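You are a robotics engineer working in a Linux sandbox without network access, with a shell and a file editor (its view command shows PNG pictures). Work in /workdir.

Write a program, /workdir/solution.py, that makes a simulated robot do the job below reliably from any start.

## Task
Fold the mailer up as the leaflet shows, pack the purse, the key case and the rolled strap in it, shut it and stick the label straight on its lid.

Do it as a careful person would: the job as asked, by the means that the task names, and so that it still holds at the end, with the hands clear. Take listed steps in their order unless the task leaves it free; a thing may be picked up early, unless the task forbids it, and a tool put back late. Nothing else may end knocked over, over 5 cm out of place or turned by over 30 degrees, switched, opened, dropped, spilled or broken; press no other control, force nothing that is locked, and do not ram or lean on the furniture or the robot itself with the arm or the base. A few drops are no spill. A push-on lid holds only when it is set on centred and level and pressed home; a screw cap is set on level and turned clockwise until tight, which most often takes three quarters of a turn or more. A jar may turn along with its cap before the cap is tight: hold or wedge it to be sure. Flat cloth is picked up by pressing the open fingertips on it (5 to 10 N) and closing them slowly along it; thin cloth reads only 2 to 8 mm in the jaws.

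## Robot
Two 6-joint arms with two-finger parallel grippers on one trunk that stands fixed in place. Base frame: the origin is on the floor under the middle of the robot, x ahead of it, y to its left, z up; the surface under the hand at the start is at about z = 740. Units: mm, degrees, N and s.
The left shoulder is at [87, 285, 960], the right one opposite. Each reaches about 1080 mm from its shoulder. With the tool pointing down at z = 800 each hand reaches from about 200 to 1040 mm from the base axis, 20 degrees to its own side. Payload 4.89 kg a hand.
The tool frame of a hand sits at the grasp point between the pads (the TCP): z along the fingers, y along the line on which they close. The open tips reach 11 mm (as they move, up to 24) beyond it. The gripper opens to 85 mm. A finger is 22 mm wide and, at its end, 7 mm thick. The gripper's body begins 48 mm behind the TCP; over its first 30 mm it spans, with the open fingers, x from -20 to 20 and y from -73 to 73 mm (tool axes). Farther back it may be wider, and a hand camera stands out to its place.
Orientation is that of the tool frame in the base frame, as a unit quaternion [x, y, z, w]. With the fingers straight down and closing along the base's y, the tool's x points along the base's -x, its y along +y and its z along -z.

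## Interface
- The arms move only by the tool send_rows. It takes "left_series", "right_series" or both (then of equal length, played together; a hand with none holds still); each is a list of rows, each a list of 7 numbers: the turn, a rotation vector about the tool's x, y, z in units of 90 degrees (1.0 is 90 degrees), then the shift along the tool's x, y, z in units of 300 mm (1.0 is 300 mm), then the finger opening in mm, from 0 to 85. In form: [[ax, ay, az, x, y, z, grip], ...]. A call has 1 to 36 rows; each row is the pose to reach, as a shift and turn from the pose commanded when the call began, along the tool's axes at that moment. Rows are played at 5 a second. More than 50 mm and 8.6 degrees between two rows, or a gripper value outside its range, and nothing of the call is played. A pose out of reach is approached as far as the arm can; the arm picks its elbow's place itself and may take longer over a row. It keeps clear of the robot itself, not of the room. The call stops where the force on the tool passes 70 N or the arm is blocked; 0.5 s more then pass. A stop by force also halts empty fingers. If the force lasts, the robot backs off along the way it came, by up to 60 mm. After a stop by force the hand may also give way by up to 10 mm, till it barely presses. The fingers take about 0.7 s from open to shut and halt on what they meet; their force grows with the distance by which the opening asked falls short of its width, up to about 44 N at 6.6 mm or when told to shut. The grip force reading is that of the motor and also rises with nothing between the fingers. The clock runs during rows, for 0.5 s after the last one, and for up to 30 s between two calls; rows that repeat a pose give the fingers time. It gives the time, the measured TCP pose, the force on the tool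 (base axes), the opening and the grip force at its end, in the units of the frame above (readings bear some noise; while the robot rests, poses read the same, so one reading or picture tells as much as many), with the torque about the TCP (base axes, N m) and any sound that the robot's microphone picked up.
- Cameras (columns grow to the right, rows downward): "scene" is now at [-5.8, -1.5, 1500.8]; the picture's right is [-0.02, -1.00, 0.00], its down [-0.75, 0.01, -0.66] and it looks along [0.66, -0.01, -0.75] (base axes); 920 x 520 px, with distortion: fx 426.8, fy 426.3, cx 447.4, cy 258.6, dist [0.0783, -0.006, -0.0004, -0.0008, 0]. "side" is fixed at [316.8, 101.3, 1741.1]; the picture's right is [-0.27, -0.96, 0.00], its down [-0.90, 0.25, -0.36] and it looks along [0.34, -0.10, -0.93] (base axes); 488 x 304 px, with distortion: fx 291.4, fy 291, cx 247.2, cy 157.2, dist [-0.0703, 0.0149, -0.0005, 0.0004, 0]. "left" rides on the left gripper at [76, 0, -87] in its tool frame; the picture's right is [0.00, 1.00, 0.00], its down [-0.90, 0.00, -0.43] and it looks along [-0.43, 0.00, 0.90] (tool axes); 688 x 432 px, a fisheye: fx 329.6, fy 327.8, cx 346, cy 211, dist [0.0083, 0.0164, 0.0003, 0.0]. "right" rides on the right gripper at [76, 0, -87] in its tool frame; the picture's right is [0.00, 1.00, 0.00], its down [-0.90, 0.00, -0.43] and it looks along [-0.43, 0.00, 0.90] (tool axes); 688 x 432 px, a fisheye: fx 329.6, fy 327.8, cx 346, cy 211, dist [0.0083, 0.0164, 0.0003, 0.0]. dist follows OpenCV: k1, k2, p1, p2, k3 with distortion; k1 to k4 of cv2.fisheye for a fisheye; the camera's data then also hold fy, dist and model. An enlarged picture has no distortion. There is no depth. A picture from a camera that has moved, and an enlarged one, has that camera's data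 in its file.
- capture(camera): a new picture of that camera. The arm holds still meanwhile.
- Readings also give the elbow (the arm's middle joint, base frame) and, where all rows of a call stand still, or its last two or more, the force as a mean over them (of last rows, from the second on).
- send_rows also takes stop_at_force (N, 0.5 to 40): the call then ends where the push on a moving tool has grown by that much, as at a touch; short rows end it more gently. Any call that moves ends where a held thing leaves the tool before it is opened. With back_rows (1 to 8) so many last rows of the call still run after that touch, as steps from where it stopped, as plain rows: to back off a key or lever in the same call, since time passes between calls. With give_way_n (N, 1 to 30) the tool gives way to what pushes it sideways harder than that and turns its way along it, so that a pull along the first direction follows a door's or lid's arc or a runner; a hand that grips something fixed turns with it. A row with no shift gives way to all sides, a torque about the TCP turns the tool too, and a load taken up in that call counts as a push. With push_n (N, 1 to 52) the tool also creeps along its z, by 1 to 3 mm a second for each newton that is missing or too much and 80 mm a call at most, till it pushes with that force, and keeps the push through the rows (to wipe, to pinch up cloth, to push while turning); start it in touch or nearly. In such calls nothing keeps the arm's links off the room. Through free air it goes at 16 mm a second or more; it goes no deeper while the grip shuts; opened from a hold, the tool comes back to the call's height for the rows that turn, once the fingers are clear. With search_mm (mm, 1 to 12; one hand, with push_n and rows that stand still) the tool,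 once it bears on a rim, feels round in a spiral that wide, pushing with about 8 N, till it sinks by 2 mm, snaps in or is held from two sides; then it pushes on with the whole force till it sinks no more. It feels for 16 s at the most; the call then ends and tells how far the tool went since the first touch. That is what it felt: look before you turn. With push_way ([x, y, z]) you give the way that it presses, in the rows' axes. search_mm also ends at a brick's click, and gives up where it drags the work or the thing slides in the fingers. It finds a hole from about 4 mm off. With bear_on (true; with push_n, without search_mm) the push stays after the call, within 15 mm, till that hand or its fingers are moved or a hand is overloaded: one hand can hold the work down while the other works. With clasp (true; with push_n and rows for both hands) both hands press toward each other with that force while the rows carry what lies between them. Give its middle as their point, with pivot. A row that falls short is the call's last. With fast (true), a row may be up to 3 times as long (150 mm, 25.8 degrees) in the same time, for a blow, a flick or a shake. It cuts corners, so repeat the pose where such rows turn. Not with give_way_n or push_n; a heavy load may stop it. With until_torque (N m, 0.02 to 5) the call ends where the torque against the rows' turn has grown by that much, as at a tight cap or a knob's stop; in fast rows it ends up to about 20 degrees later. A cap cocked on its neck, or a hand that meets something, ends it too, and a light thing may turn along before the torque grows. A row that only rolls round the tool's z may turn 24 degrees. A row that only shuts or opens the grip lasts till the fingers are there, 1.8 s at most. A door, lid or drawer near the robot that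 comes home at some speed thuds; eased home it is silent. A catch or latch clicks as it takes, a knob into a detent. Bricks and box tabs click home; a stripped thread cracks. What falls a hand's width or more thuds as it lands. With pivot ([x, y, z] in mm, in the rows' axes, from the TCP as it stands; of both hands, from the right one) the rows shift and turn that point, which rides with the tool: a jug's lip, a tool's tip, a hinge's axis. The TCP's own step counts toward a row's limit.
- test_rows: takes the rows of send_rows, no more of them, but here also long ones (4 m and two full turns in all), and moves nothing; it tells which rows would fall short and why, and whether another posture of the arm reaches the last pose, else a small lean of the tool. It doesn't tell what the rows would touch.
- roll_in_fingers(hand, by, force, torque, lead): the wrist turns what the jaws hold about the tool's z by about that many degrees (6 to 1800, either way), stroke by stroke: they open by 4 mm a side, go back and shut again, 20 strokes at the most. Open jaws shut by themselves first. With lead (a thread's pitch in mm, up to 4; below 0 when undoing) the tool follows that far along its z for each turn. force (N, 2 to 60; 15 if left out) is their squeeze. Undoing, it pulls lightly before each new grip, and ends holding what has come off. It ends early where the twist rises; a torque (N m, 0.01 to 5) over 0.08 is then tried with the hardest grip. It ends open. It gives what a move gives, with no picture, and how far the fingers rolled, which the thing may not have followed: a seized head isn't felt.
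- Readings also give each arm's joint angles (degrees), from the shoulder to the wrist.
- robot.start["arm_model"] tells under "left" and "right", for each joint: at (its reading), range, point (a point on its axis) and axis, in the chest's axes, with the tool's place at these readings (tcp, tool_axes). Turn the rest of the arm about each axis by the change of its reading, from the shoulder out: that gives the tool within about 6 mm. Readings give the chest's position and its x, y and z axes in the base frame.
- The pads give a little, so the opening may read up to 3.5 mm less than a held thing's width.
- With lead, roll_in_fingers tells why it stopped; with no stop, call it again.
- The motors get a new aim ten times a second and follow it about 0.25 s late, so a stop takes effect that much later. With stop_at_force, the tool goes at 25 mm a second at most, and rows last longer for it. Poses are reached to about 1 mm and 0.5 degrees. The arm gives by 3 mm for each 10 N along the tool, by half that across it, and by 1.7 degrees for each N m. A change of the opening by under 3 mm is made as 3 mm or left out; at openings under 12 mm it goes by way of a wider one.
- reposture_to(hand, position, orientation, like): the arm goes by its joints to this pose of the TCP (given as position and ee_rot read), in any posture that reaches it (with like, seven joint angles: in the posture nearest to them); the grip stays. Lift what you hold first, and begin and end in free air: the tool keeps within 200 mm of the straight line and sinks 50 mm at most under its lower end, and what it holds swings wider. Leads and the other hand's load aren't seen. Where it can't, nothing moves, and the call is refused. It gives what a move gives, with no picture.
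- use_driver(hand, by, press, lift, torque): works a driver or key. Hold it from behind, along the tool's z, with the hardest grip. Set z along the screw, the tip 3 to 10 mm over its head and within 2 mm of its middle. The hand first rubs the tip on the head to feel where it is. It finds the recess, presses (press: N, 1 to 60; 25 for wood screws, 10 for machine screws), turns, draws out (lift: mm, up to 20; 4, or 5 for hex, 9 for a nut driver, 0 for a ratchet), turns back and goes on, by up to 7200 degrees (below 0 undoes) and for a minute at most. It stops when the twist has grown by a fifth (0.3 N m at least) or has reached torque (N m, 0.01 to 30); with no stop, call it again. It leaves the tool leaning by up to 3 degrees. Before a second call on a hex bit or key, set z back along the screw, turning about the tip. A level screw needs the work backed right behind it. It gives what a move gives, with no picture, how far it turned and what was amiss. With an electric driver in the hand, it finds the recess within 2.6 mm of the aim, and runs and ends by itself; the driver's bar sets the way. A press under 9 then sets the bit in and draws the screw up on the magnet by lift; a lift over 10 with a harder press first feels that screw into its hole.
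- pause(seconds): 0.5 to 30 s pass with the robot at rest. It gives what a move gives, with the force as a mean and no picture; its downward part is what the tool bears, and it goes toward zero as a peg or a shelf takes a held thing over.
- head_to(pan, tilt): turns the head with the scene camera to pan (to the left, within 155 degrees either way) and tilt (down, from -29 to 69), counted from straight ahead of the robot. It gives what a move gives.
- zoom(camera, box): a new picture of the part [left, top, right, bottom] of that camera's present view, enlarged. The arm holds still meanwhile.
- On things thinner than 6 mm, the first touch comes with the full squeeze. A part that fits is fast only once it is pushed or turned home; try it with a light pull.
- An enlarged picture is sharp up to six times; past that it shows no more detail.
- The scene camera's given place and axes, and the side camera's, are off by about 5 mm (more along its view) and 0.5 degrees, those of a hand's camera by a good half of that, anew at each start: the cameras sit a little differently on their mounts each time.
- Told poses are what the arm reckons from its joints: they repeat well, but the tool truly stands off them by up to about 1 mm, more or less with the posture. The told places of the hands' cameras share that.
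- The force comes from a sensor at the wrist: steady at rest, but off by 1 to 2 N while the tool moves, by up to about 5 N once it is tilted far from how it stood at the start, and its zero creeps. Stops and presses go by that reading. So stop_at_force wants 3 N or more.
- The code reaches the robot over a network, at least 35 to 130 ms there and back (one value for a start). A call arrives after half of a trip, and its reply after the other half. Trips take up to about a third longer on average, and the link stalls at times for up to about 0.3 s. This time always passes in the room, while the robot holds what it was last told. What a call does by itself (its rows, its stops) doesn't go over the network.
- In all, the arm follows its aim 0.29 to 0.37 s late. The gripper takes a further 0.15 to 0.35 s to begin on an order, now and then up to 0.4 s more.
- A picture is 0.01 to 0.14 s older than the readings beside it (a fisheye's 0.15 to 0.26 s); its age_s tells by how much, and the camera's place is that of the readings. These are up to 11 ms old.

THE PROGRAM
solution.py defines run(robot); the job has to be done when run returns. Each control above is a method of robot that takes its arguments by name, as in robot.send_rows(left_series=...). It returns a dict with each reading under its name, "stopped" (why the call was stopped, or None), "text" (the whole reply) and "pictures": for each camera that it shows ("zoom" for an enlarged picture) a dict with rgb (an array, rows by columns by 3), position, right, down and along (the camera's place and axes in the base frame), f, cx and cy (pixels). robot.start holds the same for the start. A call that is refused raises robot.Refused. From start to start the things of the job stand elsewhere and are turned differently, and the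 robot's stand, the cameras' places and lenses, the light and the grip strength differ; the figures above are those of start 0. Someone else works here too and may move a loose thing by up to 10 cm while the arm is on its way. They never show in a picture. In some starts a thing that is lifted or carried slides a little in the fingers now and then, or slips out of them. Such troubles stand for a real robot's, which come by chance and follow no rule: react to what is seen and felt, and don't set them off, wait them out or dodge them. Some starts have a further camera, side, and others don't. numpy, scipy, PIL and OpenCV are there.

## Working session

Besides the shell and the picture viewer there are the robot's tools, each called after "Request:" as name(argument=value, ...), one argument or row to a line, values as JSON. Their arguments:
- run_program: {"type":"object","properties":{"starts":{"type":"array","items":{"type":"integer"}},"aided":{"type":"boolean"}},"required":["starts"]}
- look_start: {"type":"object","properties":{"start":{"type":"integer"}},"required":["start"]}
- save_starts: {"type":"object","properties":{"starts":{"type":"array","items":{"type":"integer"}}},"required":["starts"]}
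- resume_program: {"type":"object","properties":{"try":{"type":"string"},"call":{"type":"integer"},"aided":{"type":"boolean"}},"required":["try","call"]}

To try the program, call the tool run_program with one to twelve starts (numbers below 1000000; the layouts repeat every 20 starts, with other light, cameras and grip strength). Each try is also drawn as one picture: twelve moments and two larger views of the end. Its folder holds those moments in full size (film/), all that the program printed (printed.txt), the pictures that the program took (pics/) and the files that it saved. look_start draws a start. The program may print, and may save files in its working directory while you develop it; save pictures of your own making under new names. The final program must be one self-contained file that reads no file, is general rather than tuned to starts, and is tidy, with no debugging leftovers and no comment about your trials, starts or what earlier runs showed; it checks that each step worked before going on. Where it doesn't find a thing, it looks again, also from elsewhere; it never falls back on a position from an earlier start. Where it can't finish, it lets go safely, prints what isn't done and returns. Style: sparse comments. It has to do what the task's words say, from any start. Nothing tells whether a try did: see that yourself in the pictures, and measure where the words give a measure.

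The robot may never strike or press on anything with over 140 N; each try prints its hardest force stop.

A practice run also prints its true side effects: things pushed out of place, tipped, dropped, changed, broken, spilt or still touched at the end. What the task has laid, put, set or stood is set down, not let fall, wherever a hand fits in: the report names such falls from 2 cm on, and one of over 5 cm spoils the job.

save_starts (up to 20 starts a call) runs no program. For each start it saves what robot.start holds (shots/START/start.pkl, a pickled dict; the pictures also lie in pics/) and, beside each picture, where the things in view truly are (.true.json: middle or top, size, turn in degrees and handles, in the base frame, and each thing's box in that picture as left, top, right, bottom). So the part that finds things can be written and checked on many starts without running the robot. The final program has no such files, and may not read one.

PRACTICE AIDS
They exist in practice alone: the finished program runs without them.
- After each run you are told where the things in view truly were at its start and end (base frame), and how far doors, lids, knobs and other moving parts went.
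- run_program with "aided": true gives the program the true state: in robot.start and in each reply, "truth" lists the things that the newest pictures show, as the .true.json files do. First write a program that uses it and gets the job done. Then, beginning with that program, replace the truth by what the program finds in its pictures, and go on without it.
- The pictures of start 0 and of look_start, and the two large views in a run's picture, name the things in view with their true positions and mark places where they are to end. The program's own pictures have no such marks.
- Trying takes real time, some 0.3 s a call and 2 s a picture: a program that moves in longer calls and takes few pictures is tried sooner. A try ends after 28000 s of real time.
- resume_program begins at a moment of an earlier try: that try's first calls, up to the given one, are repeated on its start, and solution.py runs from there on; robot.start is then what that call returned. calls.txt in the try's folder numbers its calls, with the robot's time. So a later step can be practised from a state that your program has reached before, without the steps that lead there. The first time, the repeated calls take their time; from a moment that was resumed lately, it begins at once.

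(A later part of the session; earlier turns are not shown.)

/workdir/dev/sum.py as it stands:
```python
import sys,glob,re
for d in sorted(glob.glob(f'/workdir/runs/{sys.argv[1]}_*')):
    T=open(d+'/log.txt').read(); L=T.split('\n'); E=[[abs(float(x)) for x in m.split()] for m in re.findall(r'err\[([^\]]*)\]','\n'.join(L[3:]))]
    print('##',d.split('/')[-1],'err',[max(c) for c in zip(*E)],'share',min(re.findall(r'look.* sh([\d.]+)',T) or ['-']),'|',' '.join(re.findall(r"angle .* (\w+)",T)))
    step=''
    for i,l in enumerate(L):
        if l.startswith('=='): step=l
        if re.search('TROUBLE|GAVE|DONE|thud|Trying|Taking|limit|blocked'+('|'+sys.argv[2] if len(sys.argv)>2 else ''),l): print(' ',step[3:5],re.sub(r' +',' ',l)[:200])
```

Request:
run_program(
  starts=[7013,12019,11018,5010,20001,31007,42008,53012],
  aided=true,
)

```text
start 7013: the program ran to its end; ended at 606 s after 266 calls; force stops 0; side effects: none; picture: runs/080_start7013/film.png
truly, at the start (base frame, mm): mailer middle [625.0, -47.0, 741.0], turned -78.0 degrees; purse middle [792.0, 372.0, 758.0], turned 100.0 degrees; mailer inside top [629.0, -46.0, 743.0], turned -78.0 degrees; key case middle [708.0, 366.0, 758.0], turned 89.0 degrees; rolled strap middle [623.0, 361.0, 759.0], turned -86.0 degrees; label middle [719.0, -238.0, 815.0], turned -126.0 degrees; mailer right outer wall middle [649.0, -165.0, 741.0], turned to -0.0 degrees (shut 90.0, open 0.0); mailer right front ear middle [569.0, -174.0, 741.0], turned to -0.0 degrees (shut 90.0, open 0.0); mailer right wall top middle [656.0, -195.0, 741.0], turned to 0.0 degrees (shut 90.0, open 0.0); mailer front wall middle [545.0, -63.0, 741.0], turned to 0.0 degrees (shut 90.0, open 0.0); mailer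 right inner wall middle [662.0, -225.0, 741.0], turned to 0.0 degrees (shut 90.0, open 0.0); mailer right back ear middle [726.0, -142.0, 741.0], turned to 0.0 degrees (shut 90.0, open 0.0); mailer back wall middle [705.0, -30.0, 741.0], turned to -0.0 degrees (shut 90.0, open 0.0); label feeder middle [768.0, -273.0, 777.0], turned -126.0 degrees; mailer right lid wing middle [804.0, -114.0, 741.0], turned to 0.0 degrees (shut 90.0, open 0.0); mailer left front ear middle [523.0, 48.0, 741.0], turned to -0.0 degrees (shut 90.0, open 0.0)
truly, at the end (base frame, mm): mailer middle [545.0, 6.0, 741.0], turned -90.0 degrees; purse middle [529.0, 45.0, 752.0], turned -179.0 degrees; mailer inside top [549.0, 6.0, 743.0], turned -90.0 degrees; key case middle [579.0, 7.0, 752.0], turned 90.0 degrees; rolled strap middle [529.0, -29.0, 753.0], turned -86.0 degrees; label middle [545.0, -14.0, 796.0], turned -90.0 degrees; order board middle [708.0, 367.0, 744.0], turned 94.0 degrees; label feeder middle [768.0, -273.0, 777.0], turned -126.0 degrees; mailer left wall top middle [545.0, 96.0, 796.0], turned to 93.3 degrees (shut 90.0, open 0.0); mailer right wall top middle [546.0, -84.0, 796.0], turned to 92.5 degrees (shut 90.0, open 0.0); mailer left outer wall middle [545.0, 100.0, 769.0], turned to 89.5 degrees (shut 90.0, open 0.0); mailer left front ear middle [514.0, 96.0, 768.0], turned to 89.5 degrees (shut 90.0, open 0.0); mailer left back ear middle [575.0, 96.0, 767.0], turned to 89.5 degrees (shut 90.0, open 0.0); mailer left inner wall middle [545.0, 92.0, 769.0], turned to 86.0 degrees (shut 90.0, open 0.0); mailer left lid wing middle [546.0, 87.0, 774.0], turned to 93.3 degrees (shut 90.0, open 0.0)
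truly, parts that move: mailer right outer wall turns from 90 (shut) to 0 (open) degrees: -0 at the start, -0 to 90.4 on the way, 89.5 at the end; mailer right front ear turns from 90 (shut) to 0 (open) degrees: -0 at the start, -22.1 to 90 on the way, 89.5 at the end; mailer right wall top turns from 90 (shut) to 0 (open) degrees: 0 at the start, 0 to 94.2 on the way, 92.5 at the end; mailer front wall turns from 90 (shut) to 0 (open) degrees: 0 at the start, 0 to 144.2 on the way, 89.4 at the end; mailer right inner wall turns from 90 (shut) to 0 (open) degrees: 0 at the start, 0 to 112.9 on the way, 86.7 at the end; mailer right back ear turns from 90 (shut) to 0 (open) degrees: 0 at the start, -33.3 to 90 on the way, 89.5 at the end; mailer back wall turns from 90 (shut) to 0 (open) degrees: -0 at the start, -0 to 149.4 on the way, 91 at the end; mailer right lid wing turns from 90 (shut) to 0 (open) degrees: 0 at the start, 0 to 163.9 on the way, 94.8 at the end
Trying to pack the purse: the purse slipped from the fingers

start 12019: the program ran to its end; ended at 596 s after 264 calls; force stops 0; side effects: none; picture: runs/080_start12019/film.png
truly, at the start (base frame, mm): mailer middle [697.0, -22.0, 741.0], turned -123.0 degrees; purse middle [722.0, 445.0, 758.0], turned 176.0 degrees; mailer inside top [700.0, -24.0, 743.0], turned -123.0 degrees; key case middle [707.0, 361.0, 758.0], turned 165.0 degrees; rolled strap middle [692.0, 278.0, 759.0], turned -10.0 degrees; label middle [666.0, -299.0, 815.0], turned -126.0 degrees; mailer right front ear middle [568.0, -74.0, 741.0], turned to -0.0 degrees (shut 90.0, open 0.0); mailer right wall top middle [614.0, -150.0, 741.0], turned to 0.0 degrees (shut 90.0, open 0.0); mailer right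 inner wall middle [598.0, -175.0, 741.0], turned to 0.0 degrees (shut 90.0, open 0.0); mailer right outer wall middle [631.0, -124.0, 741.0], turned to -0.0 degrees (shut 90.0, open 0.0); mailer front wall middle [629.0, 22.0, 741.0], turned to 0.0 degrees (shut 90.0, open 0.0); order board middle [707.0, 361.0, 744.0], turned 170.0 degrees; mailer right back ear middle [702.0, -161.0, 741.0], turned to 0.0 degrees (shut 90.0, open 0.0); mailer back wall middle [765.0, -67.0, 741.0], turned to -0.0 degrees (shut 90.0, open 0.0); label feeder middle [715.0, -335.0, 777.0], turned -126.0 degrees; mailer right lid wing middle [778.0, -196.0, 741.0], turned to 0.0 degrees (shut 90.0, open 0.0)
truly, at the end (base frame, mm): mailer middle [599.0, 6.0, 741.0], turned -90.0 degrees; purse middle [583.0, 46.0, 752.0], turned 180.0 degrees; mailer inside top [603.0, 6.0, 743.0], turned -90.0 degrees; key case middle [634.0, 7.0, 752.0], turned 90.0 degrees; rolled strap middle [582.0, -29.0, 753.0], turned -12.0 degrees; label middle [600.0, -15.0, 796.0], turned -90.0 degrees; label feeder middle [715.0, -335.0, 777.0], turned -126.0 degrees; order board middle [707.0, 361.0, 744.0], turned 170.0 degrees; mailer left wall top middle [599.0, 96.0, 796.0], turned to 91.8 degrees (shut 90.0, open 0.0); mailer right wall top middle [599.0, -84.0, 796.0], turned to 93.1 degrees (shut 90.0, open 0.0); mailer left outer wall middle [599.0, 99.0, 769.0], turned to 89.5 degrees (shut 90.0, open 0.0); mailer left front ear middle [569.0, 96.0, 768.0], turned to 89.5 degrees (shut 90.0, open 0.0)
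truly, parts that move: mailer right front ear turns from 90 (shut) to 0 (open) degrees: -0 at the start, -22.6 to 90.7 on the way, 89.5 at the end; mailer right wall top turns from 90 (shut) to 0 (open) degrees: 0 at the start, 0 to 94.7 on the way, 93.1 at the end; mailer right inner wall turns from 90 (shut) to 0 (open) degrees: 0 at the start, 0 to 112.2 on the way, 86.1 at the end; mailer right outer wall turns from 90 (shut) to 0 (open) degrees: -0 at the start, -0 to 90.5 on the way, 89.5 at the end; mailer front wall turns from 90 (shut) to 0 (open) degrees: 0 at the start, 0 to 144.4 on the way, 89.4 at the end; mailer right back ear turns from 90 (shut) to 0 (open) degrees: 0 at the start, -27.8 to 90.3 on the way, 89.5 at the end; mailer back wall turns from 90 (shut) to 0 (open) degrees: -0 at the start, -0 to 148.2 on the way, 91 at the end; mailer right lid wing turns from 90 (shut) to 0 (open) degrees: 0 at the start, 0 to 164.9 on the way, 95.3 at the end

start 11018: the program ran to its end; ended at 460 s after 236 calls; force stops 0; side effects: none; picture: runs/080_start11018/film.png
truly, at the start (base frame, mm): mailer middle [597.0, 71.0, 741.0], turned -84.0 degrees; purse middle [822.0, 329.0, 758.0], turned 74.0 degrees; mailer inside top [601.0, 71.0, 743.0], turned -84.0 degrees; key case middle [743.0, 361.0, 758.0], turned 63.0 degrees; rolled strap middle [665.0, 393.0, 759.0], turned -112.0 degrees; label middle [627.0, -300.0, 815.0], turned -91.0 degrees; mailer right inner wall middle [616.0, -110.0, 741.0], turned to 0.0 degrees (shut 90.0, open 0.0); mailer right wall top middle [613.0, -80.0, 741.0], turned to 0.0 degrees (shut 90.0, open 0.0); mailer right outer wall middle [610.0, -49.0, 741.0], turned to -0.0 degrees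 (shut 90.0, open 0.0); mailer right back ear middle [688.0, -33.0, 741.0], turned to 0.0 degrees (shut 90.0, open 0.0); mailer right front ear middle [529.0, -50.0, 741.0], turned to -0.0 degrees (shut 90.0, open 0.0); mailer left inner wall middle [577.0, 252.0, 741.0], turned to 0.0 degrees (shut 90.0, open 0.0); label feeder middle [687.0, -302.0, 777.0], turned -91.0 degrees; order board middle [743.0, 361.0, 744.0], turned 68.0 degrees; mailer left wall top middle [581.0, 222.0, 741.0], turned to 0.0 degrees (shut 90.0, open 0.0); mailer right lid wing middle [769.0, -13.0, 741.0], turned to 0.0 degrees (shut 90.0, open 0.0)
truly, at the end (base frame, mm): mailer middle [504.0, 7.0, 741.0], turned -90.0 degrees; purse middle [793.0, 338.0, 758.0], turned 77.0 degrees; mailer inside top [508.0, 7.0, 743.0], turned -90.0 degrees; key case middle [740.0, 362.0, 758.0], turned 62.0 degrees; rolled strap middle [665.0, 393.0, 759.0], turned -112.0 degrees; label middle [627.0, -300.0, 815.0], turned -91.0 degrees; label feeder middle [687.0, -302.0, 777.0], turned -91.0 degrees; mailer left lid wing middle [558.0, 110.0, 850.0], turned to 0.4 degrees (shut 90.0, open 0.0); order board middle [743.0, 361.0, 744.0], turned 68.0 degrees; mailer right lid wing middle [559.0, -94.0, 850.0], turned to 0.1 degrees (shut 90.0, open 0.0); mailer left wall top middle [503.0, 97.0, 796.0], turned to 93.6 degrees (shut 90.0, open 0.0); mailer right wall top middle [505.0, -83.0, 796.0], turned to 93.1 degrees (shut 90.0, open 0.0); mailer tuck flap middle [559.0, 8.0, 925.0], turned to 0.0 degrees (shut 90.0, open 0.0); flannel middle [796.0, 595.0, 761.0], its own corners [[817.0, 584.0, 741.0], [721.0, 617.0, 741.0], [852.0, 522.0, 769.0], [926.0, 538.0, 745.0]], 25% lying open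; mailer left outer wall middle [503.0, 101.0, 769.0], turned to 89.5 degrees (shut 90.0, open 0.0); mailer left back ear middle [534.0, 97.0, 768.0], turned to 89.5 degrees (shut 90.0, open 0.0)
truly, parts that move: mailer right inner wall turns from 90 (shut) to 0 (open) degrees: 0 at the start, -0.1 to 109.7 on the way, 86.1 at the end; mailer right wall top turns from 90 (shut) to 0 (open) degrees: 0 at the start, 0 to 94.4 on the way, 93.1 at the end; mailer right outer wall turns from 90 (shut) to 0 (open) degrees: -0 at the start, -0 to 90.3 on the way, 89.5 at the end; mailer right back ear turns from 90 (shut) to 0 (open) degrees: 0 at the start, -32.3 to 89.8 on the way, 89.5 at the end; mailer right front ear turns from 90 (shut) to 0 (open) degrees: -0 at the start, -22.3 to 89.8 on the way, 89.5 at the end; mailer left inner wall turns from 90 (shut) to 0 (open) degrees: 0 at the start, 0 to 109.6 on the way, 85.7 at the end; mailer left wall top turns from 90 (shut) to 0 (open) degrees: 0 at the start, -0.7 to 94.8 on the way, 93.6 at the end; mailer right lid wing turns from 90 (shut) to 0 (open) degrees: 0 at the start, 0 to 0.1 on the way, 0.1 at the end
Trying to pack the purse: the fingers came down on the purse
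Trying to pack the purse: the fingers came down on the purse
Trying to pack the purse: the fingers came down on the purse
Trying to pack the purse: the fingers came down on the purse
Trying to pack the purse: the fingers came down on the purse
Trying to pack the purse: the fingers came down on the purse

start 5010: the program ran to its end; ended at 599 s after 247 calls; force stops 0; side effects: none; picture: runs/080_start5010/film.png
truly, at the start (base frame, mm): mailer middle [632.0, 38.0, 741.0], turned -85.0 degrees; purse middle [753.0, 323.0, 758.0], turned 80.0 degrees; mailer inside top [636.0, 39.0, 743.0], turned -85.0 degrees; key case middle [671.0, 346.0, 758.0], turned 69.0 degrees; rolled strap middle [589.0, 370.0, 759.0], turned -106.0 degrees; label middle [674.0, -359.0, 815.0], turned -79.0 degrees; mailer right inner wall middle [649.0, -143.0, 741.0], turned to 0.0 degrees (shut 90.0, open 0.0); order board middle [671.0, 346.0, 744.0], turned 74.0 degrees; mailer right wall top middle [646.0, -113.0, 741.0], turned to 0.0 degrees (shut 90.0, open 0.0); mailer left inner wall middle [615.0, 219.0, 741.0], turned to 0.0 degrees (shut 90.0, open 0.0); mailer right outer wall middle [643.0, -82.0, 741.0], turned to -0.0 degrees (shut 90.0, open 0.0); mailer right front ear middle [563.0, -82.0, 741.0], turned to -0.0 degrees (shut 90.0, open 0.0); mailer left wall top middle [617.0, 189.0, 741.0], turned to 0.0 degrees (shut 90.0, open 0.0); mailer right back ear middle [722.0, -67.0, 741.0], turned to 0.0 degrees (shut 90.0, open 0.0); mailer left front ear middle [541.0, 144.0, 741.0], turned to -0.0 degrees (shut 90.0, open 0.0); mailer left outer wall middle [620.0, 159.0, 741.0], turned to -0.0 degrees (shut 90.0, open 0.0)
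truly, at the end (base frame, mm): mailer middle [548.0, 8.0, 741.0], turned -89.0 degrees; purse middle [533.0, 46.0, 752.0], turned 1.0 degrees; mailer inside top [552.0, 8.0, 743.0], turned -89.0 degrees; key case middle [581.0, 8.0, 752.0], turned 91.0 degrees; rolled strap middle [532.0, -27.0, 753.0], turned -105.0 degrees; label middle [549.0, -12.0, 796.0], turned -90.0 degrees; order board middle [671.0, 346.0, 744.0], turned 74.0 degrees; label feeder middle [733.0, -347.0, 777.0], turned -79.0 degrees; mailer left wall top middle [547.0, 99.0, 796.0], turned to 93.1 degrees (shut 90.0, open 0.0); mailer right wall top middle [549.0, -82.0, 796.0], turned to 91.2 degrees (shut 90.0, open 0.0); mailer left outer wall middle [547.0, 102.0, 769.0], turned to 89.5 degrees (shut 90.0, open 0.0); mailer left front ear middle [516.0, 98.0, 768.0], turned to 89.5 degrees (shut 90.0, open 0.0); mailer left back ear middle [577.0, 99.0, 767.0], turned to 89.5 degrees (shut 90.0, open 0.0); mailer left inner wall middle [547.0, 95.0, 769.0], turned to 86.1 degrees (shut 90.0, open 0.0); mailer left lid wing middle [548.0, 89.0, 774.0], turned to 94.2 degrees (shut 90.0, open 0.0)
truly, parts that move: mailer right inner wall turns from 90 (shut) to 0 (open) degrees: 0 at the start, -0.1 to 111.4 on the way, 88 at the end; mailer right wall top turns from 90 (shut) to 0 (open) degrees: 0 at the start, 0 to 93 on the way, 91.2 at the end; mailer left inner wall turns from 90 (shut) to 0 (open) degrees: 0 at the start, 0 to 109.8 on the way, 86.1 at the end; mailer right outer wall turns from 90 (shut) to 0 (open) degrees: -0 at the start, -0 to 90.4 on the way, 89.5 at the end; mailer right front ear turns from 90 (shut) to 0 (open) degrees: -0 at the start, -19.6 to 90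 on the way, 89.5 at the end; mailer left wall top turns from 90 (shut) to 0 (open) degrees: 0 at the start, -0.7 to 94.7 on the way, 93.1 at the end; mailer right back ear turns from 90 (shut) to 0 (open) degrees: 0 at the start, -35.6 to 90 on the way, 89.5 at the end; mailer left front ear turns from 90 (shut) to 0 (open) degrees: -0 at the start, -19.6 to 90.8 on the way, 89.5 at the end

start 20001: the program ran to its end; ended at 635 s after 260 calls; force stops 0; side effects: none; picture: runs/080_start20001/film.png
truly, at the start (base frame, mm): mailer middle [743.0, 129.0, 741.0], turned -54.0 degrees; purse middle [686.0, 429.0, 758.0], turned -70.0 degrees; mailer inside top [746.0, 131.0, 743.0], turned -54.0 degrees; key case middle [769.0, 449.0, 758.0], turned -81.0 degrees; rolled strap middle [851.0, 470.0, 759.0], turned 104.0 degrees; label middle [788.0, -222.0, 815.0], turned -101.0 degrees; mailer right front ear middle [744.0, -10.0, 741.0], turned to -0.0 degrees (shut 90.0, open 0.0); label feeder middle [847.0, -234.0, 777.0], turned -101.0 degrees; mailer front wall middle [677.0, 81.0, 741.0], turned to 0.0 degrees (shut 90.0, open 0.0); mailer left inner wall middle [637.0, 277.0, 741.0], turned to 0.0 degrees (shut 90.0, open 0.0); mailer right wall top middle [831.0, 5.0, 741.0], turned to 0.0 degrees (shut 90.0, open 0.0); mailer right outer wall middle [813.0, 30.0, 741.0], turned to -0.0 degrees (shut 90.0, open 0.0); mailer right inner wall middle [849.0, -20.0, 741.0], turned to 0.0 degrees (shut 90.0, open 0.0); mailer left wall top middle [654.0, 252.0, 741.0], turned to 0.0 degrees (shut 90.0, open 0.0); mailer left outer wall middle [672.0, 227.0, 741.0], turned to -0.0 degrees (shut 90.0, open 0.0); mailer left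 front ear middle [612.0, 174.0, 741.0], turned to -0.0 degrees (shut 90.0, open 0.0)
truly, at the end (base frame, mm): mailer middle [646.0, 26.0, 741.0], turned -89.0 degrees; purse middle [628.0, 64.0, 752.0], turned 2.0 degrees; mailer inside top [650.0, 26.0, 743.0], turned -89.0 degrees; key case middle [681.0, 27.0, 752.0], turned -88.0 degrees; rolled strap middle [633.0, -10.0, 753.0], turned 104.0 degrees; label middle [647.0, 7.0, 796.0], turned -88.0 degrees; order board middle [769.0, 449.0, 744.0], turned -76.0 degrees; mailer left wall top middle [644.0, 116.0, 797.0], turned to 90.3 degrees (shut 90.0, open 0.0); mailer left front ear middle [613.0, 115.0, 768.0], turned to 89.5 degrees (shut 90.0, open 0.0); mailer left outer wall middle [644.0, 119.0, 769.0], turned to 89.5 degrees (shut 90.0, open 0.0); mailer left inner wall middle [644.0, 112.0, 769.0], turned to 89.0 degrees (shut 90.0, open 0.0); mailer left lid wing middle [645.0, 106.0, 774.0], turned to 94.2 degrees (shut 90.0, open 0.0)
truly, parts that move: mailer right front ear turns from 90 (shut) to 0 (open) degrees: -0 at the start, -20.4 to 91.1 on the way, 89.5 at the end; mailer front wall turns from 90 (shut) to 0 (open) degrees: 0 at the start, 0 to 143.6 on the way, 89.4 at the end; mailer left inner wall turns from 90 (shut) to 0 (open) degrees: 0 at the start, 0 to 110.1 on the way, 89 at the end; mailer right wall top turns from 90 (shut) to 0 (open) degrees: 0 at the start, 0 to 93.8 on the way, 92.2 at the end; mailer right outer wall turns from 90 (shut) to 0 (open) degrees: -0 at the start, -0 to 90.5 on the way, 89.5 at the end; mailer right inner wall turns from 90 (shut) to 0 (open) degrees: 0 at the start, 0 to 111.2 on the way, 87 at the end; mailer left wall top turns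 from 90 (shut) to 0 (open) degrees: 0 at the start, -0.7 to 94.3 on the way, 90.3 at the end; mailer left outer wall turns from 90 (shut) to 0 (open) degrees: -0 at the start, -0 to 90.4 on the way, 89.5 at the end

start 31007: the program ran to its end; ended at 38 s after 40 calls; force stops 0; side effects: none; picture: runs/080_start31007/film.png
truly, at the start (base frame, mm): mailer middle [651.0, 22.0, 741.0], turned -88.0 degrees; purse middle [669.0, 380.0, 758.0], turned -87.0 degrees; mailer inside top [655.0, 22.0, 743.0], turned -88.0 degrees; key case middle [754.0, 376.0, 758.0], turned -98.0 degrees; rolled strap middle [839.0, 372.0, 759.0], turned 87.0 degrees; label middle [688.0, -280.0, 815.0], turned -76.0 degrees; mailer right front ear middle [575.0, -93.0, 741.0], turned to -0.0 degrees (shut 90.0, open 0.0); mailer right inner wall middle [657.0, -160.0, 741.0], turned to 0.0 degrees (shut 90.0, open 0.0); mailer right wall top middle [656.0, -129.0, 741.0], turned to 0.0 degrees (shut 90.0, open 0.0); mailer right outer wall middle [655.0, -99.0, 741.0], turned to -0.0 degrees (shut 90.0, open 0.0); mailer front wall middle [570.0, 20.0, 741.0], turned to 0.0 degrees (shut 90.0, open 0.0); label feeder middle [746.0, -265.0, 777.0], turned -76.0 degrees; mailer right back ear middle [735.0, -89.0, 741.0], turned to 0.0 degrees (shut 90.0, open 0.0); mailer back wall middle [733.0, 25.0, 741.0], turned to -0.0 degrees (shut 90.0, open 0.0); mailer left front ear middle [568.0, 133.0, 741.0], turned to -0.0 degrees (shut 90.0, open 0.0); mailer right lid wing middle [817.0, -75.0, 741.0], turned to 0.0 degrees (shut 90.0, open 0.0)
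truly, at the end (base frame, mm): mailer middle [651.0, 22.0, 741.0], turned -88.0 degrees; purse middle [669.0, 380.0, 758.0], turned -87.0 degrees; mailer inside top [655.0, 22.0, 743.0], turned -88.0 degrees; key case middle [754.0, 376.0, 758.0], turned -98.0 degrees; rolled strap middle [839.0, 372.0, 759.0], turned 87.0 degrees; label middle [688.0, -280.0, 815.0], turned -76.0 degrees; label feeder middle [746.0, -265.0, 777.0], turned -76.0 degrees; order board middle [754.0, 376.0, 744.0], turned -93.0 degrees; mailer left inner wall middle [646.0, 204.0, 741.0], turned to 0.0 degrees (shut 90.0, open 0.0); mailer left wall top middle [647.0, 174.0, 741.0], turned to 0.0 degrees (shut 90.0, open 0.0); mailer right inner wall middle [657.0, -160.0, 741.0], turned to 0.0 degrees (shut 90.0, open 0.0); mailer left front ear middle [568.0, 133.0, 741.0], turned to -0.0 degrees (shut 90.0, open 0.0); mailer left outer wall middle [648.0, 143.0, 741.0], turned to -0.0 degrees (shut 90.0, open 0.0)
truly, parts that move: mailer right front ear turns from 90 (shut) to 0 (open) degrees: -0 at the start, -0 to -0 on the way, -0 at the end; mailer right inner wall turns from 90 (shut) to 0 (open) degrees: 0 at the start, 0 to 0 on the way, 0 at the end; mailer right wall top turns from 90 (shut) to 0 (open) degrees: 0 at the start, 0 to 0 on the way, 0 at the end; mailer right outer wall turns from 90 (shut) to 0 (open) degrees: -0 at the start, -0 to -0 on the way, -0 at the end; mailer front wall turns from 90 (shut) to 0 (open) degrees: 0 at the start, 0 to 0 on the way, 0 at the end; mailer right back ear turns from 90 (shut) to 0 (open) degrees: 0 at the start, 0 to 0 on the way, 0 at the end; mailer back wall turns from 90 (shut) to 0 (open) degrees: -0 at the start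, -0 to -0 on the way, -0 at the end; mailer left front ear turns from 90 (shut) to 0 (open) degrees: -0 at the start, -0 to -0 on the way, -0 at the end
Trying to survey the table: the mailer doesn't look as it should
Trying to survey the table: the mailer doesn't look as it should
Trying to survey the table: the mailer doesn't look as it should
Trying to survey the table: the mailer doesn't look as it should

start 42008: the program ran to its end; ended at 640 s after 276 calls; force stops 0; side effects: none; picture: runs/080_start42008/film.png
truly, at the start (base frame, mm): mailer middle [672.0, -119.0, 741.0], turned -95.0 degrees; purse middle [753.0, 270.0, 758.0], turned -90.0 degrees; mailer inside top [676.0, -120.0, 743.0], turned -95.0 degrees; key case middle [837.0, 261.0, 758.0], turned -101.0 degrees; rolled strap middle [922.0, 252.0, 759.0], turned 84.0 degrees; label middle [773.0, -427.0, 815.0], turned -102.0 degrees; mailer right inner wall middle [657.0, -301.0, 741.0], turned to 0.0 degrees (shut 90.0, open 0.0); mailer right front ear middle [583.0, -225.0, 741.0], turned to -0.0 degrees (shut 90.0, open 0.0); mailer right wall top middle [659.0, -271.0, 741.0], turned to 0.0 degrees (shut 90.0, open 0.0); mailer right outer wall middle [662.0, -240.0, 741.0], turned to -0.0 degrees (shut 90.0, open 0.0); mailer right back ear middle [742.0, -239.0, 741.0], turned to 0.0 degrees (shut 90.0, open 0.0); mailer front wall middle [591.0, -112.0, 741.0], turned to -0.0 degrees (shut 90.0, open 0.0); mailer back wall middle [754.0, -126.0, 741.0], turned to -0.0 degrees (shut 90.0, open 0.0); label feeder middle [832.0, -439.0, 777.0], turned -102.0 degrees; mailer right lid wing middle [825.0, -235.0, 741.0], turned to 0.0 degrees (shut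 90.0, open 0.0); mailer lid middle [833.0, -133.0, 741.0], turned to -0.0 degrees (shut 90.0, open 0.0)
truly, at the end (base frame, mm): mailer middle [647.0, 6.0, 741.0], turned -90.0 degrees; purse middle [630.0, 45.0, 752.0], turned 180.0 degrees; mailer inside top [651.0, 6.0, 743.0], turned -90.0 degrees; key case middle [680.0, 6.0, 752.0], turned -90.0 degrees; rolled strap middle [630.0, -29.0, 753.0], turned 83.0 degrees; label middle [647.0, -15.0, 796.0], turned -90.0 degrees; label feeder middle [832.0, -439.0, 777.0], turned -102.0 degrees; mailer left wall top middle [647.0, 97.0, 797.0], turned to 87.7 degrees (shut 90.0, open 0.0); mailer right wall top middle [647.0, -84.0, 797.0], turned to 87.9 degrees (shut 90.0, open 0.0)
truly, parts that move: mailer right inner wall turns from 90 (shut) to 0 (open) degrees: 0 at the start, 0 to 111.2 on the way, 91.3 at the end; mailer right front ear turns from 90 (shut) to 0 (open) degrees: -0 at the start, -20.9 to 90 on the way, 89.5 at the end; mailer right wall top turns from 90 (shut) to 0 (open) degrees: 0 at the start, 0 to 89.2 on the way, 87.9 at the end; mailer right outer wall turns from 90 (shut) to 0 (open) degrees: -0 at the start, -0 to 90.4 on the way, 89.5 at the end; mailer right back ear turns from 90 (shut) to 0 (open) degrees: 0 at the start, -27.8 to 90 on the way, 89.5 at the end; mailer front wall turns from 90 (shut) to 0 (open) degrees: -0 at the start, -0 to 143.7 on the way, 89.4 at the end; mailer back wall turns from 90 (shut) to 0 (open) degrees: -0 at the start, -0 to 148.1 on the way, 91 at the end; mailer right lid wing turns from 90 (shut) to 0 (open) degrees: 0 at the start, 0 to 162.9 on the way, 94.3 at the end
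Trying to roll in the right side: the tabs haven't clicked home

start 53012: the program ran to its end; ended at 606 s after 259 calls; force stops 0; side effects: none; picture: runs/080_start53012/film.png
truly, at the start (base frame, mm): mailer middle [482.0, -22.0, 741.0], turned -84.0 degrees; purse middle [493.0, 284.0, 758.0], turned -75.0 degrees; mailer inside top [486.0, -21.0, 743.0], turned -84.0 degrees; key case middle [578.0, 297.0, 758.0], turned -86.0 degrees; rolled strap middle [662.0, 309.0, 759.0], turned 99.0 degrees; label middle [510.0, -365.0, 815.0], turned -90.0 degrees; mailer right inner wall middle [500.0, -203.0, 741.0], turned to 0.0 degrees (shut 90.0, open 0.0); mailer right wall top middle [497.0, -173.0, 741.0], turned to 0.0 degrees (shut 90.0, open 0.0); order board middle [578.0, 297.0, 744.0], turned -81.0 degrees; mailer right outer wall middle [494.0, -142.0, 741.0], turned to -0.0 degrees (shut 90.0, open 0.0); mailer right back ear middle [573.0, -127.0, 741.0], turned to 0.0 degrees (shut 90.0, open 0.0); label feeder middle [570.0, -365.0, 777.0], turned -90.0 degrees; mailer right front ear middle [414.0, -143.0, 741.0], turned to -0.0 degrees (shut 90.0, open 0.0); mailer right lid wing middle [654.0, -107.0, 741.0], turned to 0.0 degrees (shut 90.0, open 0.0); mailer back wall middle [563.0, -14.0, 741.0], turned to -0.0 degrees (shut 90.0, open 0.0); mailer left inner wall middle [464.0, 159.0, 741.0], turned to 0.0 degrees (shut 90.0, open 0.0)
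truly, at the end (base frame, mm): mailer middle [493.0, 8.0, 741.0], turned -89.0 degrees; purse middle [479.0, 47.0, 752.0], turned 1.0 degrees; mailer inside top [497.0, 8.0, 743.0], turned -89.0 degrees; key case middle [528.0, 8.0, 752.0], turned -89.0 degrees; rolled strap middle [479.0, -30.0, 753.0], turned 101.0 degrees; label middle [493.0, -11.0, 796.0], turned -88.0 degrees; label feeder middle [570.0, -365.0, 777.0], turned -90.0 degrees; order board middle [578.0, 297.0, 744.0], turned -81.0 degrees; flannel middle [746.0, 495.0, 761.0], its own corners [[767.0, 484.0, 741.0], [671.0, 517.0, 741.0], [802.0, 422.0, 769.0], [876.0, 438.0, 745.0]], 25% lying open; mailer left wall top middle [492.0, 98.0, 796.0], turned to 92.2 degrees (shut 90.0, open 0.0); mailer right wall top middle [494.0, -83.0, 796.0], turned to 92.3 degrees (shut 90.0, open 0.0); mailer left outer wall middle [492.0, 101.0, 769.0], turned to 89.5 degrees (shut 90.0, open 0.0); mailer left back ear middle [522.0, 98.0, 767.0], turned to 89.5 degrees (shut 90.0, open 0.0); mailer left inner wall middle [492.0, 94.0, 769.0], turned to 87.0 degrees (shut 90.0, open 0.0); mailer left lid wing middle [493.0, 88.0, 774.0], turned to 93.4 degrees (shut 90.0, open 0.0)
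truly, parts that move: mailer right inner wall turns from 90 (shut) to 0 (open) degrees: 0 at the start, 0 to 106.9 on the way, 87 at the end; mailer right wall top turns from 90 (shut) to 0 (open) degrees: 0 at the start, 0 to 94 on the way, 92.3 at the end; mailer right outer wall turns from 90 (shut) to 0 (open) degrees: -0 at the start, -0 to 90.4 on the way, 89.5 at the end; mailer right back ear turns from 90 (shut) to 0 (open) degrees: 0 at the start, -35 to 90 on the way, 89.5 at the end; mailer right front ear turns from 90 (shut) to 0 (open) degrees: -0 at the start, -20.2 to 90 on the way, 89.5 at the end; mailer right lid wing turns from 90 (shut) to 0 (open) degrees: 0 at the start, 0 to 162.8 on the way, 94.3 at the end; mailer back wall turns from 90 (shut) to 0 (open) degrees: -0 at the start, -0 to 149.8 on the way, 91 at the end; mailer left inner wall turns from 90 (shut) to 0 (open) degrees: 0 at the start, 0 to 109.2 on the way, 87 at the end
```

```bash
cd /workdir; python3 dev/sum.py 080; cat runs/080_start31007/log.txt | head -30; grep -n -A40 '== 14' runs/080_start11018/log.txt | cut -c1-220; tail -30 runs/080_start11018/moves.txt | cut -c1-150; ls runs/080_start31007/pics | head -30
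```

```text
## 080_start11018 err [0.8, 2.1, 0.5] share 0.45 | 86 82 86 84 86
  14 Trying to pack the purse: the fingers came down on the purse
  14 Trying to pack the purse: the fingers came down on the purse
  14 Trying to pack the purse: the fingers came down on the purse
  14 Trying to pack the purse: the fingers came down on the purse
  14 Trying to pack the purse: the fingers came down on the purse
  14 Trying to pack the purse: the fingers came down on the purse
  14 GAVE UP
## 080_start12019 err [1.5, 2.1, 0.4] share 0.55 | 86 84 86 82 86 42 94 96 84
  22 DONE 595.5
## 080_start20001 err [1.2, 1.3, 1.1] share 0.55 | 86 84 84 84 84 42 94 96 90
  22 DONE 633.7
## 080_start31007 err [10.0, 21.0, 2.0] share 0.25 | 
  0  Trying to survey the table: the mailer doesn't look as it should
  0  Trying to survey the table: the mailer doesn't look as it should
  0  Trying to survey the table: the mailer doesn't look as it should
  0  Trying to survey the table: the mailer doesn't look as it should
  0  GAVE UP
## 080_start42008 err [1.2, 1.5, 0.6] share 0.32 | 86 84 86 86 84 42 94 98 90
  11 Trying to roll in the right side: the tabs haven't clicked home
  22 DONE 639.1
## 080_start5010 err [0.9, 1.9, 0.6] share 0.55 | 86 82 86 84 86 42 94 96 90
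  22 DONE 598.5
## 080_start53012 err [1.8, 1.4, 0.7] share 0.48 | 86 84 86 82 86 44 94 96 90
  22 DONE 604.9
## 080_start7013 err [1.9, 1.7, 0.6] share 0.43 | 86 84 86 84 86 42 96 96 90
  14 Trying to pack the purse: the purse slipped from the fingers
  22 DONE 605.5
== 0 survey the table call 0 t0
  look#7 find_all [672.  32. -90.] err[-10.  21.  -2.] sh0.25  | 
Trying to survey the table: the mailer doesn't look as it should
  look#17 find_all [672.  32. -90.] err[-10.  21.  -2.] sh0.25  | 
Trying to survey the table: the mailer doesn't look as it should
  look#27 find_all [672.  32. -90.] err[-10.  21.  -2.] sh0.25  | 
Trying to survey the table: the mailer doesn't look as it should
  look#37 find_all [672.  32. -90.] err[-10.  21.  -2.] sh0.25  | 
Trying to survey the table: the mailer doesn't look as it should
GAVE UP
48:== 14 pack the purse call 133 t336
49-  sight#136 purse rest9 [-319.8  318.7  -17.1] sh0.94 true [-319.7  318.4   18.   163.6    0. ] from [-318.7  320.4]
50-    #138 > stopped in row 1 (left hand): the force on the tool changed by as much as was asked; the c
51-Trying to pack the purse: the fingers came down on the purse
52-  look#146 find_all [505.6   7.3 -89.6] err[-0.3  1.6  0.4] sh0.77 b~90  | lbe=90 low=90 lwt=94 rwt=93
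53-  sight#154 purse rest9 [-329.1  289.3  -13.3] sh0.93 true [-328.9  289.4   18.   166.6    0. ] from [-330.9  292.4]
54-    #156 > stopped in row 1 (left hand): the force on the tool changed by as much as was asked; the c
55-Trying to pack the purse: the fingers came down on the purse
56-  look#165 find_all [505.7   7.3 -89.6] err[-0.2  1.7  0.4] sh0.78 b~90  | lbe=90 low=90 lwt=94 rwt=93
57-  sight#173 purse rest9 [-329.5  289.3  -13.3] sh0.92 true [-329.   289.4   18.   166.6    0. ] from [-330.9  292.4]
58-    #175 > stopped in row 1 (left hand): the force on the tool changed by as much as was asked; the c
59-Trying to pack the purse: the fingers came down on the purse
60-  look#184 find_all [505.6   7.3 -89.6] err[-0.3  1.6  0.4] sh0.77 b~90  | lbe=90 low=90 lwt=94 rwt=93
61-  sight#192 purse rest9 [-329.4  289.6  -13.4] sh0.94 true [-328.9  289.5   18.   166.6    0. ] from [-330.9  292.5]
62-    #194 > stopped in row 1 (left hand): the force on the tool changed by as much as was asked; the c
63-Trying to pack the purse: the fingers came down on the purse
64-  look#203 find_all [505.7   7.3 -89.6] err[-0.3  1.7  0.4] sh0.77 b~90  | lbe=90 low=90 lwt=94 rwt=93
65-  sight#211 purse rest9 [-329.5  289.4  -13.3] sh0.93 true [-328.9  289.4   18.   166.6    0. ] from [-330.9  292.4]
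66-    #213 > stopped in row 1 (left hand): the force on the tool changed by as much as was asked; the c
67-Trying to pack the purse: the fingers came down on the purse
68-  look#222 find_all [505.6   7.2 -89.6] err[-0.2  1.6  0.4] sh0.77 b~90  | lbe=90 low=90 lwt=94 rwt=93
69-  sight#230 purse rest9 [-329.2  289.6  -13.3] sh0.93 true [-328.8  289.6   18.   166.6    0. ] from [-330.8  292.6]
70-    #232 > stopped in row 1 (left hand): the force on the tool changed by as much as was asked; the c
71-Trying to pack the purse: the fingers came down on the purse
72-GAVE UP
#180 t397 park:778 L[-414.   36.  308.]F[ 0.8 -0.3  0.3]w0.0 R[428.  32. 311.]F[-0.2  0.2 -0.5]w0.0
#181 t399 park:779 L[-419.  540.  310.]F[ 0.2 -0.3 -0.2]w0.0 R[419. 539. 309.]F[-0.1  0.4 -0.5]w0.0
#190 t404 put_in:1102 L[-215.  -25.  145.]F[-0.  -0.4  0.6]w0.0
#191 t407 grasp:1083 L[-331.  293.  100.]F[-0.  -0.3  0. ]w74.9
#193 t408 grasp:1088 L[-328.  290.   40.]F[-0.1 -0.1  0.9]w74.3
#194 t410 grasp:1089 L[-328.  291.   26.]F[ 0.3 -0.5  3.6]w74.9
#195 t412 withdraw:1325 L[-328.  290.   26.]F[0.6 0.1 3.1]w83.2
#196 t413 withdraw:1327 L[-330.  290.   96.]F[ 0.5 -0.5 -0.6]w82.8 R[427.  31. 379.]F[-0.4  0.2 -0.5]w0.0
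#197 t414 park:778 L[-329.  289.  239.]F[ 0.2 -0.6  0. ]w82.8 R[427.  31. 379.]F[-0.5  0.4 -0.2]w0.0
#198 t418 park:779 L[-421.  539.  309.]F[-0.2  0.1  0.2]w0.0 R[420. 540. 310.]F[-0.3 -0.1 -0.2]w0.0
#199 t418 park:778 L[-414.   36.  309.]F[-0.3 -0.3 -0.2]w0.0 R[428.  32. 310.]F[-0.5  0.1 -0.1]w0.0
#200 t420 park:779 L[-420.  540.  310.]F[-0.2 -0.2  0.5]w0.0 R[420. 540. 310.]F[-0.2  0.  -0.4]w0.0
#209 t425 put_in:1102 L[-215.  -25.  144.]F[ 0.3 -0.   0.1]w0.0
#210 t428 grasp:1083 L[-332.  293.   99.]F[-0.7 -0.6  0.6]w74.3
#212 t430 grasp:1088 L[-331.  289.   40.]F[ 0.7 -0.4  0.9]w74.3
#213 t431 grasp:1089 L[-331.  290.   26.]F[-0.2  0.1  1.7]w74.9
#214 t433 withdraw:1325 L[-331.  290.   26.]F[ 0.4 -0.5  0.6]w83.5
#215 t434 withdraw:1327 L[-331.  289.   95.]F[-0.  -0.3 -0.6]w83.5 R[428.  31. 380.]F[-0.4 -0.1 -0.6]w0.0
#216 t436 park:778 L[-330.  288.  240.]F[-0.3  0.   0.1]w83.5 R[428.  31. 380.]F[-0.7  0.6 -0.2]w0.0
#217 t439 park:779 L[-420.  539.  308.]F[-0.2  0.   0.1]w0.0 R[421. 540. 310.]F[-0.5 -0.5 -0.1]w0.0
#218 t440 park:778 L[-413.   36.  308.]F[-0.2  0.1 -0.2]w0.0 R[428.  32. 310.]F[-0.5 -0.4  0. ]w0.0
#219 t441 park:779 L[-420.  540.  310.]F[-0.4  0.   0.3]w0.0 R[419. 540. 310.]F[-0.2 -0.5 -0.1]w0.0
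#228 t446 put_in:1102 L[-214.  -25.  145.]F[-0.2 -0.4  0.2]w0.0
#229 t450 grasp:1083 L[-332.  292.   98.]F[ 0.3 -0.1  0.3]w74.9
#231 t451 grasp:1088 L[-330.  288.   38.]F[-0.2  0.5  0.5]w74.9
#232 t453 grasp:1089 L[-330.  289.   26.]F[-0.  -0.4  2.6]w74.9
#233 t454 withdraw:1325 L[-330.  288.   26.]F[0.7 0.5 3.1]w83.2
#234 t455 withdraw:1327 L[-331.  289.   95.]F[ 0.3 -0.1 -0.5]w82.8 R[427.  32. 380.]F[ 0.   0.1 -1.1]w0.0
#235 t457 park:778 L[-331.  288.  239.]F[-0.3  0.  -0.3]w82.8 R[427.  31. 380.]F[-0.3  0.1 -0.3]w0.0
#236 t460 park:779 L[-421.  538.  308.]F[0.2 0.1 0.6]w0.0 R[420. 540. 310.]F[-0.4  0.1 -0.8]w0.0
000_left.json
000_left.png
000_right.json
000_right.png
000_scene.json
000_scene.png
000_side.json
000_side.png
003_scene.json
003_scene.png
006_scene.json
006_scene.png
007_zoom.json
007_zoom.png
014_scene.json
014_scene.png
017_scene.json
017_scene.png
018_zoom.json
018_zoom.png
025_scene.json
025_scene.png
028_scene.json
028_scene.png
029_zoom.json
029_zoom.png
036_scene.json
036_scene.png
039_scene.json
039_scene.png
```

```bash
cd /workdir && grep -A25 '== 14' runs/080_start7013/log.txt | cut -c1-220; grep -n -B3 -A22 'grasp' runs/080_start7013/moves.txt | head -60 | cut -c1-150; cat dev/pic.py dev/mont.py
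```

```text
== 14 pack the purse call 129 t326
  sight#132 purse rest9 [-365.1  238.2    9.9] sh0.95 true [-364.5  237.4   18.  -170.1    0. ] from [-364.5  237.4]
    #136 > stopped in row 5 (left hand): the held thing left the tool; the commanded pose is now the 
Trying to pack the purse: the purse slipped from the fingers
  look#144 find_all [555.5   6.9 -89.9] err[-0.9  1.5  0.1] sh0.77 b~90  | lfe=90 liw=86 low=90 lwt=94 rwt=93
  sight#152 purse rest9 [-364.6  238.     9.9] sh0.95 true [-364.5  237.4   18.  -170.1    0. ] from [-364.5  237.4]
  sight#157 purse rest84 [-25.9 -14.9 -89.6] sh0.65 true [-25.1 -15.4  93.  -90.1   0. ] from [-26.6 -14. ]
    #158 > stopped in row 5 (left hand): the force on the tool changed by as much as was asked; the c
  sight#160 purse rest3 [-36.3 -17.5 -89. ] sh0.70 true [-36.1 -18.4  12.  -90.1   0. ] from [-38. -17.]
  look#162 pack [555.7   6.7 -89.9] err[-0.7  0.7  0.1] sh0.77 b~90  | bw=89 fw=90 lbe=90 lfe=90 liw=86 low=90 lwt=94
== 15 pack the key case call 162 t375
  sight#165 key case rest9 [-360.2  153.5   -1.4] sh0.86 true [-358.9  153.2   18.   178.9    0. ] from [-360.9  153.2]
  sight#170 key case rest83 [ -0.7 -14.2   0. ] sh0.63 true [ -0.3 -15.7  93.  179.9   0. ] from [ -0. -14.]
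    #171 > stopped in row 5 (left hand): the force on the tool changed by as much as was asked; the c
  sight#173 key case rest3 [ 0.2 32.4  0.9] sh0.55 true [  0.8  32.3  12.  179.9   0. ] from [-0. 33.]
  look#175 pack [555.9   6.6 -89.8] err[-0.6  0.9  0.2] sh0.76 b~90  | bw=89 fw=90 lbe=90 lfe=90 liw=86 low=90 lwt=94
== 16 pack the rolled strap call 175 t398
  sight#178 rolled strap rest9 [-355.4   69.6  -77.3] sh0.84 true [-354.2   68.1   19.     3.8    0. ] from [-361.2   73.1]
  sight#183 rolled strap rest84 [  24.   -15.  -101.5] sh0.54 true [ 24.6 -14.9  93.    3.8   0. ] from [ 24.5 -14. ]
    #184 > stopped in row 5 (left hand): the force on the tool changed by as much as was asked; the c
  sight#186 rolled strap rest3 [ 33.  -16.  -62.9] sh0.67 true [ 33.6 -18.   13.    3.8   0. ] from [ 35. -17.]
  look#188 pack [555.8   6.8 -89.9] err[-0.8  0.8  0.1] sh0.77 b~90  | bw=89 fw=90 lbe=90 lfe=90 liw=86 low=90 lwt=94
== 17 fold the tuck flap call 188 t421
  look#190 hold [555.9   6.7 -89.9] err[-0.7  0.9  0.1] sh0.77 b~90  | bw=89 fw=90 lbe=90 lfe=90 liw=86 low=90 lwt=94
  look#192 fold_tuck [555.6   6.7 -89.6] err[-0.7  0.6  0.4] sh0.65 b~90  | bw=89 fw=90 lbe=90 lfe=90 liw=86 low=90 lwt=94 rfe=90 riw=86
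  look#196 expect [555.2   6.4 -89.7] err[-0.4  1.2  0.3] sh0.64 b~89 t~42  | bw=89 fw=90 lbe=90 lfe=90 liw=86 low=90 lwt=93 rfe=90 riw=86
78-#120 t324 park:778 L[-199.  -83.  239.]F[0.7 0.2 0.1]w0.0 R[201. -82. 238.]F[-0.1 -0.7 -0.6]w0.0
79-#121 t326 park:779 L[-419.  541.  310.]F[ 0.9 -0.   0.5]w0.0 R[422. 538. 307.]F[-0.9 -0.3 -0.1]w0.0
80-#130 t331 put_in:1102 L[-216.  -27.  144.]F[0.7 0.1 0.5]w0.0
81:#131 t334 grasp:1083 L[-364.  237.  100.]F[0.4 0.5 0. ]w74.5
82:#133 t335 grasp:1088 L[-364.  238.   40.]F[ 0.5 -0.   0.3]w74.5
83:#134 t337 grasp:1089 L[-364.  238.   14.]F[0.3 0.5 0.6]w74.5
84:#135 t339 grasp:1090 L[-363.  238.   15.]F[0.1 0.5 0.3]w47.9
85-#136 t340 put_in:1105 L[-349.  210.   89.]F[ 0.   0.7 -0.5]w41.1
86-#137 t342 withdraw:1327 L[-349.  210.  159.]F[-0.2  0.3  0.5]w41.1 R[428. -18. 378.]F[-0.1 -0.4 -0.3]w0.0
87-#138 t343 park:778 L[-349.  210.  240.]F[ 0.1  0.7 -0.1]w41.1 R[428. -17. 377.]F[-0.1 -0.4  0. ]w0.0
88-#139 t346 park:779 L[-420.  540.  311.]F[0.  0.4 0.4]w0.0 R[420. 540. 310.]F[-0.4  0.1  0.3]w0.0
89-#140 t346 park:778 L[-413.  -14.  310.]F[0.  0.3 0.3]w0.0 R[427. -17. 310.]F[0.  0.1 0. ]w0.0
90-#141 t348 park:779 L[-421.  540.  309.]F[0.7 0.8 0.3]w0.0 R[420. 540. 309.]F[-0.6 -0.1  0.4]w0.0
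91-#150 t353 put_in:1102 L[-213.  -25.  146.]F[0.6 0.6 0.4]w0.0
92:#151 t356 grasp:1083 L[-364.  238.  100.]F[0.2 0.4 0.1]w74.0
93:#153 t357 grasp:1088 L[-364.  238.   40.]F[0.1 0.7 0.6]w74.0
94:#154 t359 grasp:1089 L[-364.  238.   15.]F[-0.1  0.   0.7]w74.0
95:#155 t361 grasp:1090 L[-364.  238.   16.]F[-0.3  0.2 -0.1]w47.9
96-#156 t365 put_in:1105 L[-25. -14.  91.]F[-0.3 -0.1 -0.2]w47.9
97-#158 t370 put_in:1114 L[-36. -16.  13.]F[ 0.2 -0.  -1.1]w47.9
98-#159 t373 put_in:1119 L[-27. -14. 110.]F[ 0.1 -0.   0.4]w84.8
99-#161 t375 put_in:1122 L[-215.  -25.  105.]F[0.6 0.6 0. ]w84.8
100-#163 t377 put_in:1102 L[-215.  -25.  145.]F[ 1.7  1.9 -0.9]w84.8
101:#164 t379 grasp:1083 L[-361.  154.  101.]F[1.  2.1 0.1]w84.8
102:#166 t381 grasp:1088 L[-359.  153.   41.]F[ 1.7  1.5 -0.8]w84.8
103:#167 t382 grasp:1089 L[-359.  153.   16.]F[1.3 1.7 0.1]w84.8
104:#168 t384 grasp:1090 L[-360.  153.   17.]F[1.3 1.7 0.6]w72.1
105-#169 t388 put_in:1105 L[ -1. -15.  91.]F[ 1.7  1.9 -1. ]w72.1
106-#171 t393 put_in:1114 L[ 0. 32. 11.]F[ 0.9  1.9 -1.2]w72.1
107-#172 t396 put_in:1119 L[ -0. -14. 110.]F[ 1.7  1.6 -0.5]w84.8
108-#174 t398 put_in:1122 L[-215.  -25.  106.]F[ 1.3  1.4 -0.9]w84.8
109-#176 t400 put_in:1102 L[-215.  -26.  145.]F[ 0.   0.5 -0.5]w84.8
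110:#177 t403 grasp:1083 L[-362.   73.  101.]F[ 0.2 -0.   0. ]w75.1
111:#179 t404 grasp:1088 L[-355.   69.   41.]F[-0.5  0.3  0.7]w75.1
112:#180 t406 grasp:1089 L[-355.   69.   16.]F[-0.1  0.1  0. ]w75.1
113:#181 t408 grasp:1090 L[-356.   69.   16.]F[ 0.2  0.5 -0.2]w52.0
114-#182 t411 put_in:1105 L[ 24. -14.  89.]F[ 0.3  0.1 -0.6]w52.0
115-#184 t416 put_in:1114 L[ 33. -16.  13.]F[-0.2  1.   0.9]w52.0
116-#185 t419 put_in:1119 L[ 25. -14. 110.]F[ 0.3 -0.   1. ]w85.2
117-#187 t421 put_in:1122 L[-215.  -26.  106.]F[0.9 0.1 0.6]w85.2
118-#189 t423 hold:909 L[-200.  -81.  131.]F[-0.  -0.1  0. ]w0.0
119-#191 t429 hold:913 L[-28. -55.  29.]F[-0.7  0.2  4.5]w2.7
120-#193 t435 fold_tuck:1144 R[ 35.  54. 177.]F[ 1.9 -0.   1.4]w2.7
121-#194 t441 fold_tuck:1146 R[ 80.   4. 206.]F[ 1.2 -0.9  0.4]w24.0
122-#195 t445 fold_tuck:1148 R[200.  -0. 200.]F[-0.2 -0.3 -0.1]w0.0
123-#198 t452 fold_wing:1156 R[ 49.  40. 104.]F[ 2.2 -2.1 -0.3]w0.0
124-#200 t460 fold_wing:1158 R[200. -80. 131.]F[ 0.1 -0.1  0. ]w0.0
125-#202 t462 hold:909 R[200. -80. 131.]F[0.  0.2 0. ]w0.0
126-#203 t467 release:901 L[-200.  -81.  130.]F[0.4 0.5 0.4]w0.0
127-#205 t473 hold:913 R[ 28. -55.  28.]F[-0.2  0.   0.4]w2.7
128-#207 t479 fold_wing:1156 L[-49.  40. 104.]F[-0.4  2.1  0.1]w0.0
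129-#209 t487 fold_wing:1158 L[-200.  -81.  131.]F[-0.8  0.7  0.5]w0.0
130-#211 t492 release:901 R[201. -80. 131.]F[-0.7 -0.1 -0.5]w0.0
131-#213 t498 shut:1181 R[  1.  74. 204.]F[-0.4  0.   0. ]w40.8 L[-0. 59. 37.]F[-4.4  0.9  3.1]w0.0
132-#214 t505 shut:1184 R[ -2. -24.  73.]F[ 0.3 -2.3  2.2]w40.8
133-#215 t507 shut:1185 R[ -1. -34.  67.]F[ 0.2 -0.1  4.8]w42.0
134-#216 t510 shut:1186 R[ -1. -52.  46.]F[ 0.2 -0.6  4.2]w65.3
135-#218 t526 shut:1189 R[199. -81. 130.]F[-0.  -0.3  0.5]w0.0 L[-200.  -80.  131.]F[0.2 0.6 0.3]w0.0
"""pic.py run call call ... -> montage of the pictures taken at those calls"""
import sys,glob,pickle,subprocess
d=glob.glob(f'/workdir/runs/{sys.argv[1]}')[0]; D=pickle.load(open(d+'/dev.pkl','rb'))
pics=sorted(f for f in glob.glob(d+'/pics/*.png') if '/000_' not in f); by={t[0]:f for t,f in zip(D['truths'],pics)}
print(*[by[int(n)] for n in sys.argv[2:]])
import sys
from PIL import Image, ImageDraw
out=sys.argv[1]; cols=int(sys.argv[2]); w=int(sys.argv[3]); fs=sys.argv[4:]
ims=[Image.open(f).convert('RGB') for f in fs]
ims=[i.resize((w,int(i.height*w/i.width)),Image.LANCZOS) for i in ims]
h=max(i.height for i in ims)
W=Image.new('RGB',(cols*w,h*((len(ims)+cols-1)//cols)))
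for k,i in enumerate(ims):
    ImageDraw.Draw(i).text((3,3),fs[k].split('/')[-1],fill=(255,255,0))
    W.paste(i,((k%cols)*w,(k//cols)*h))
W.save(out)
```

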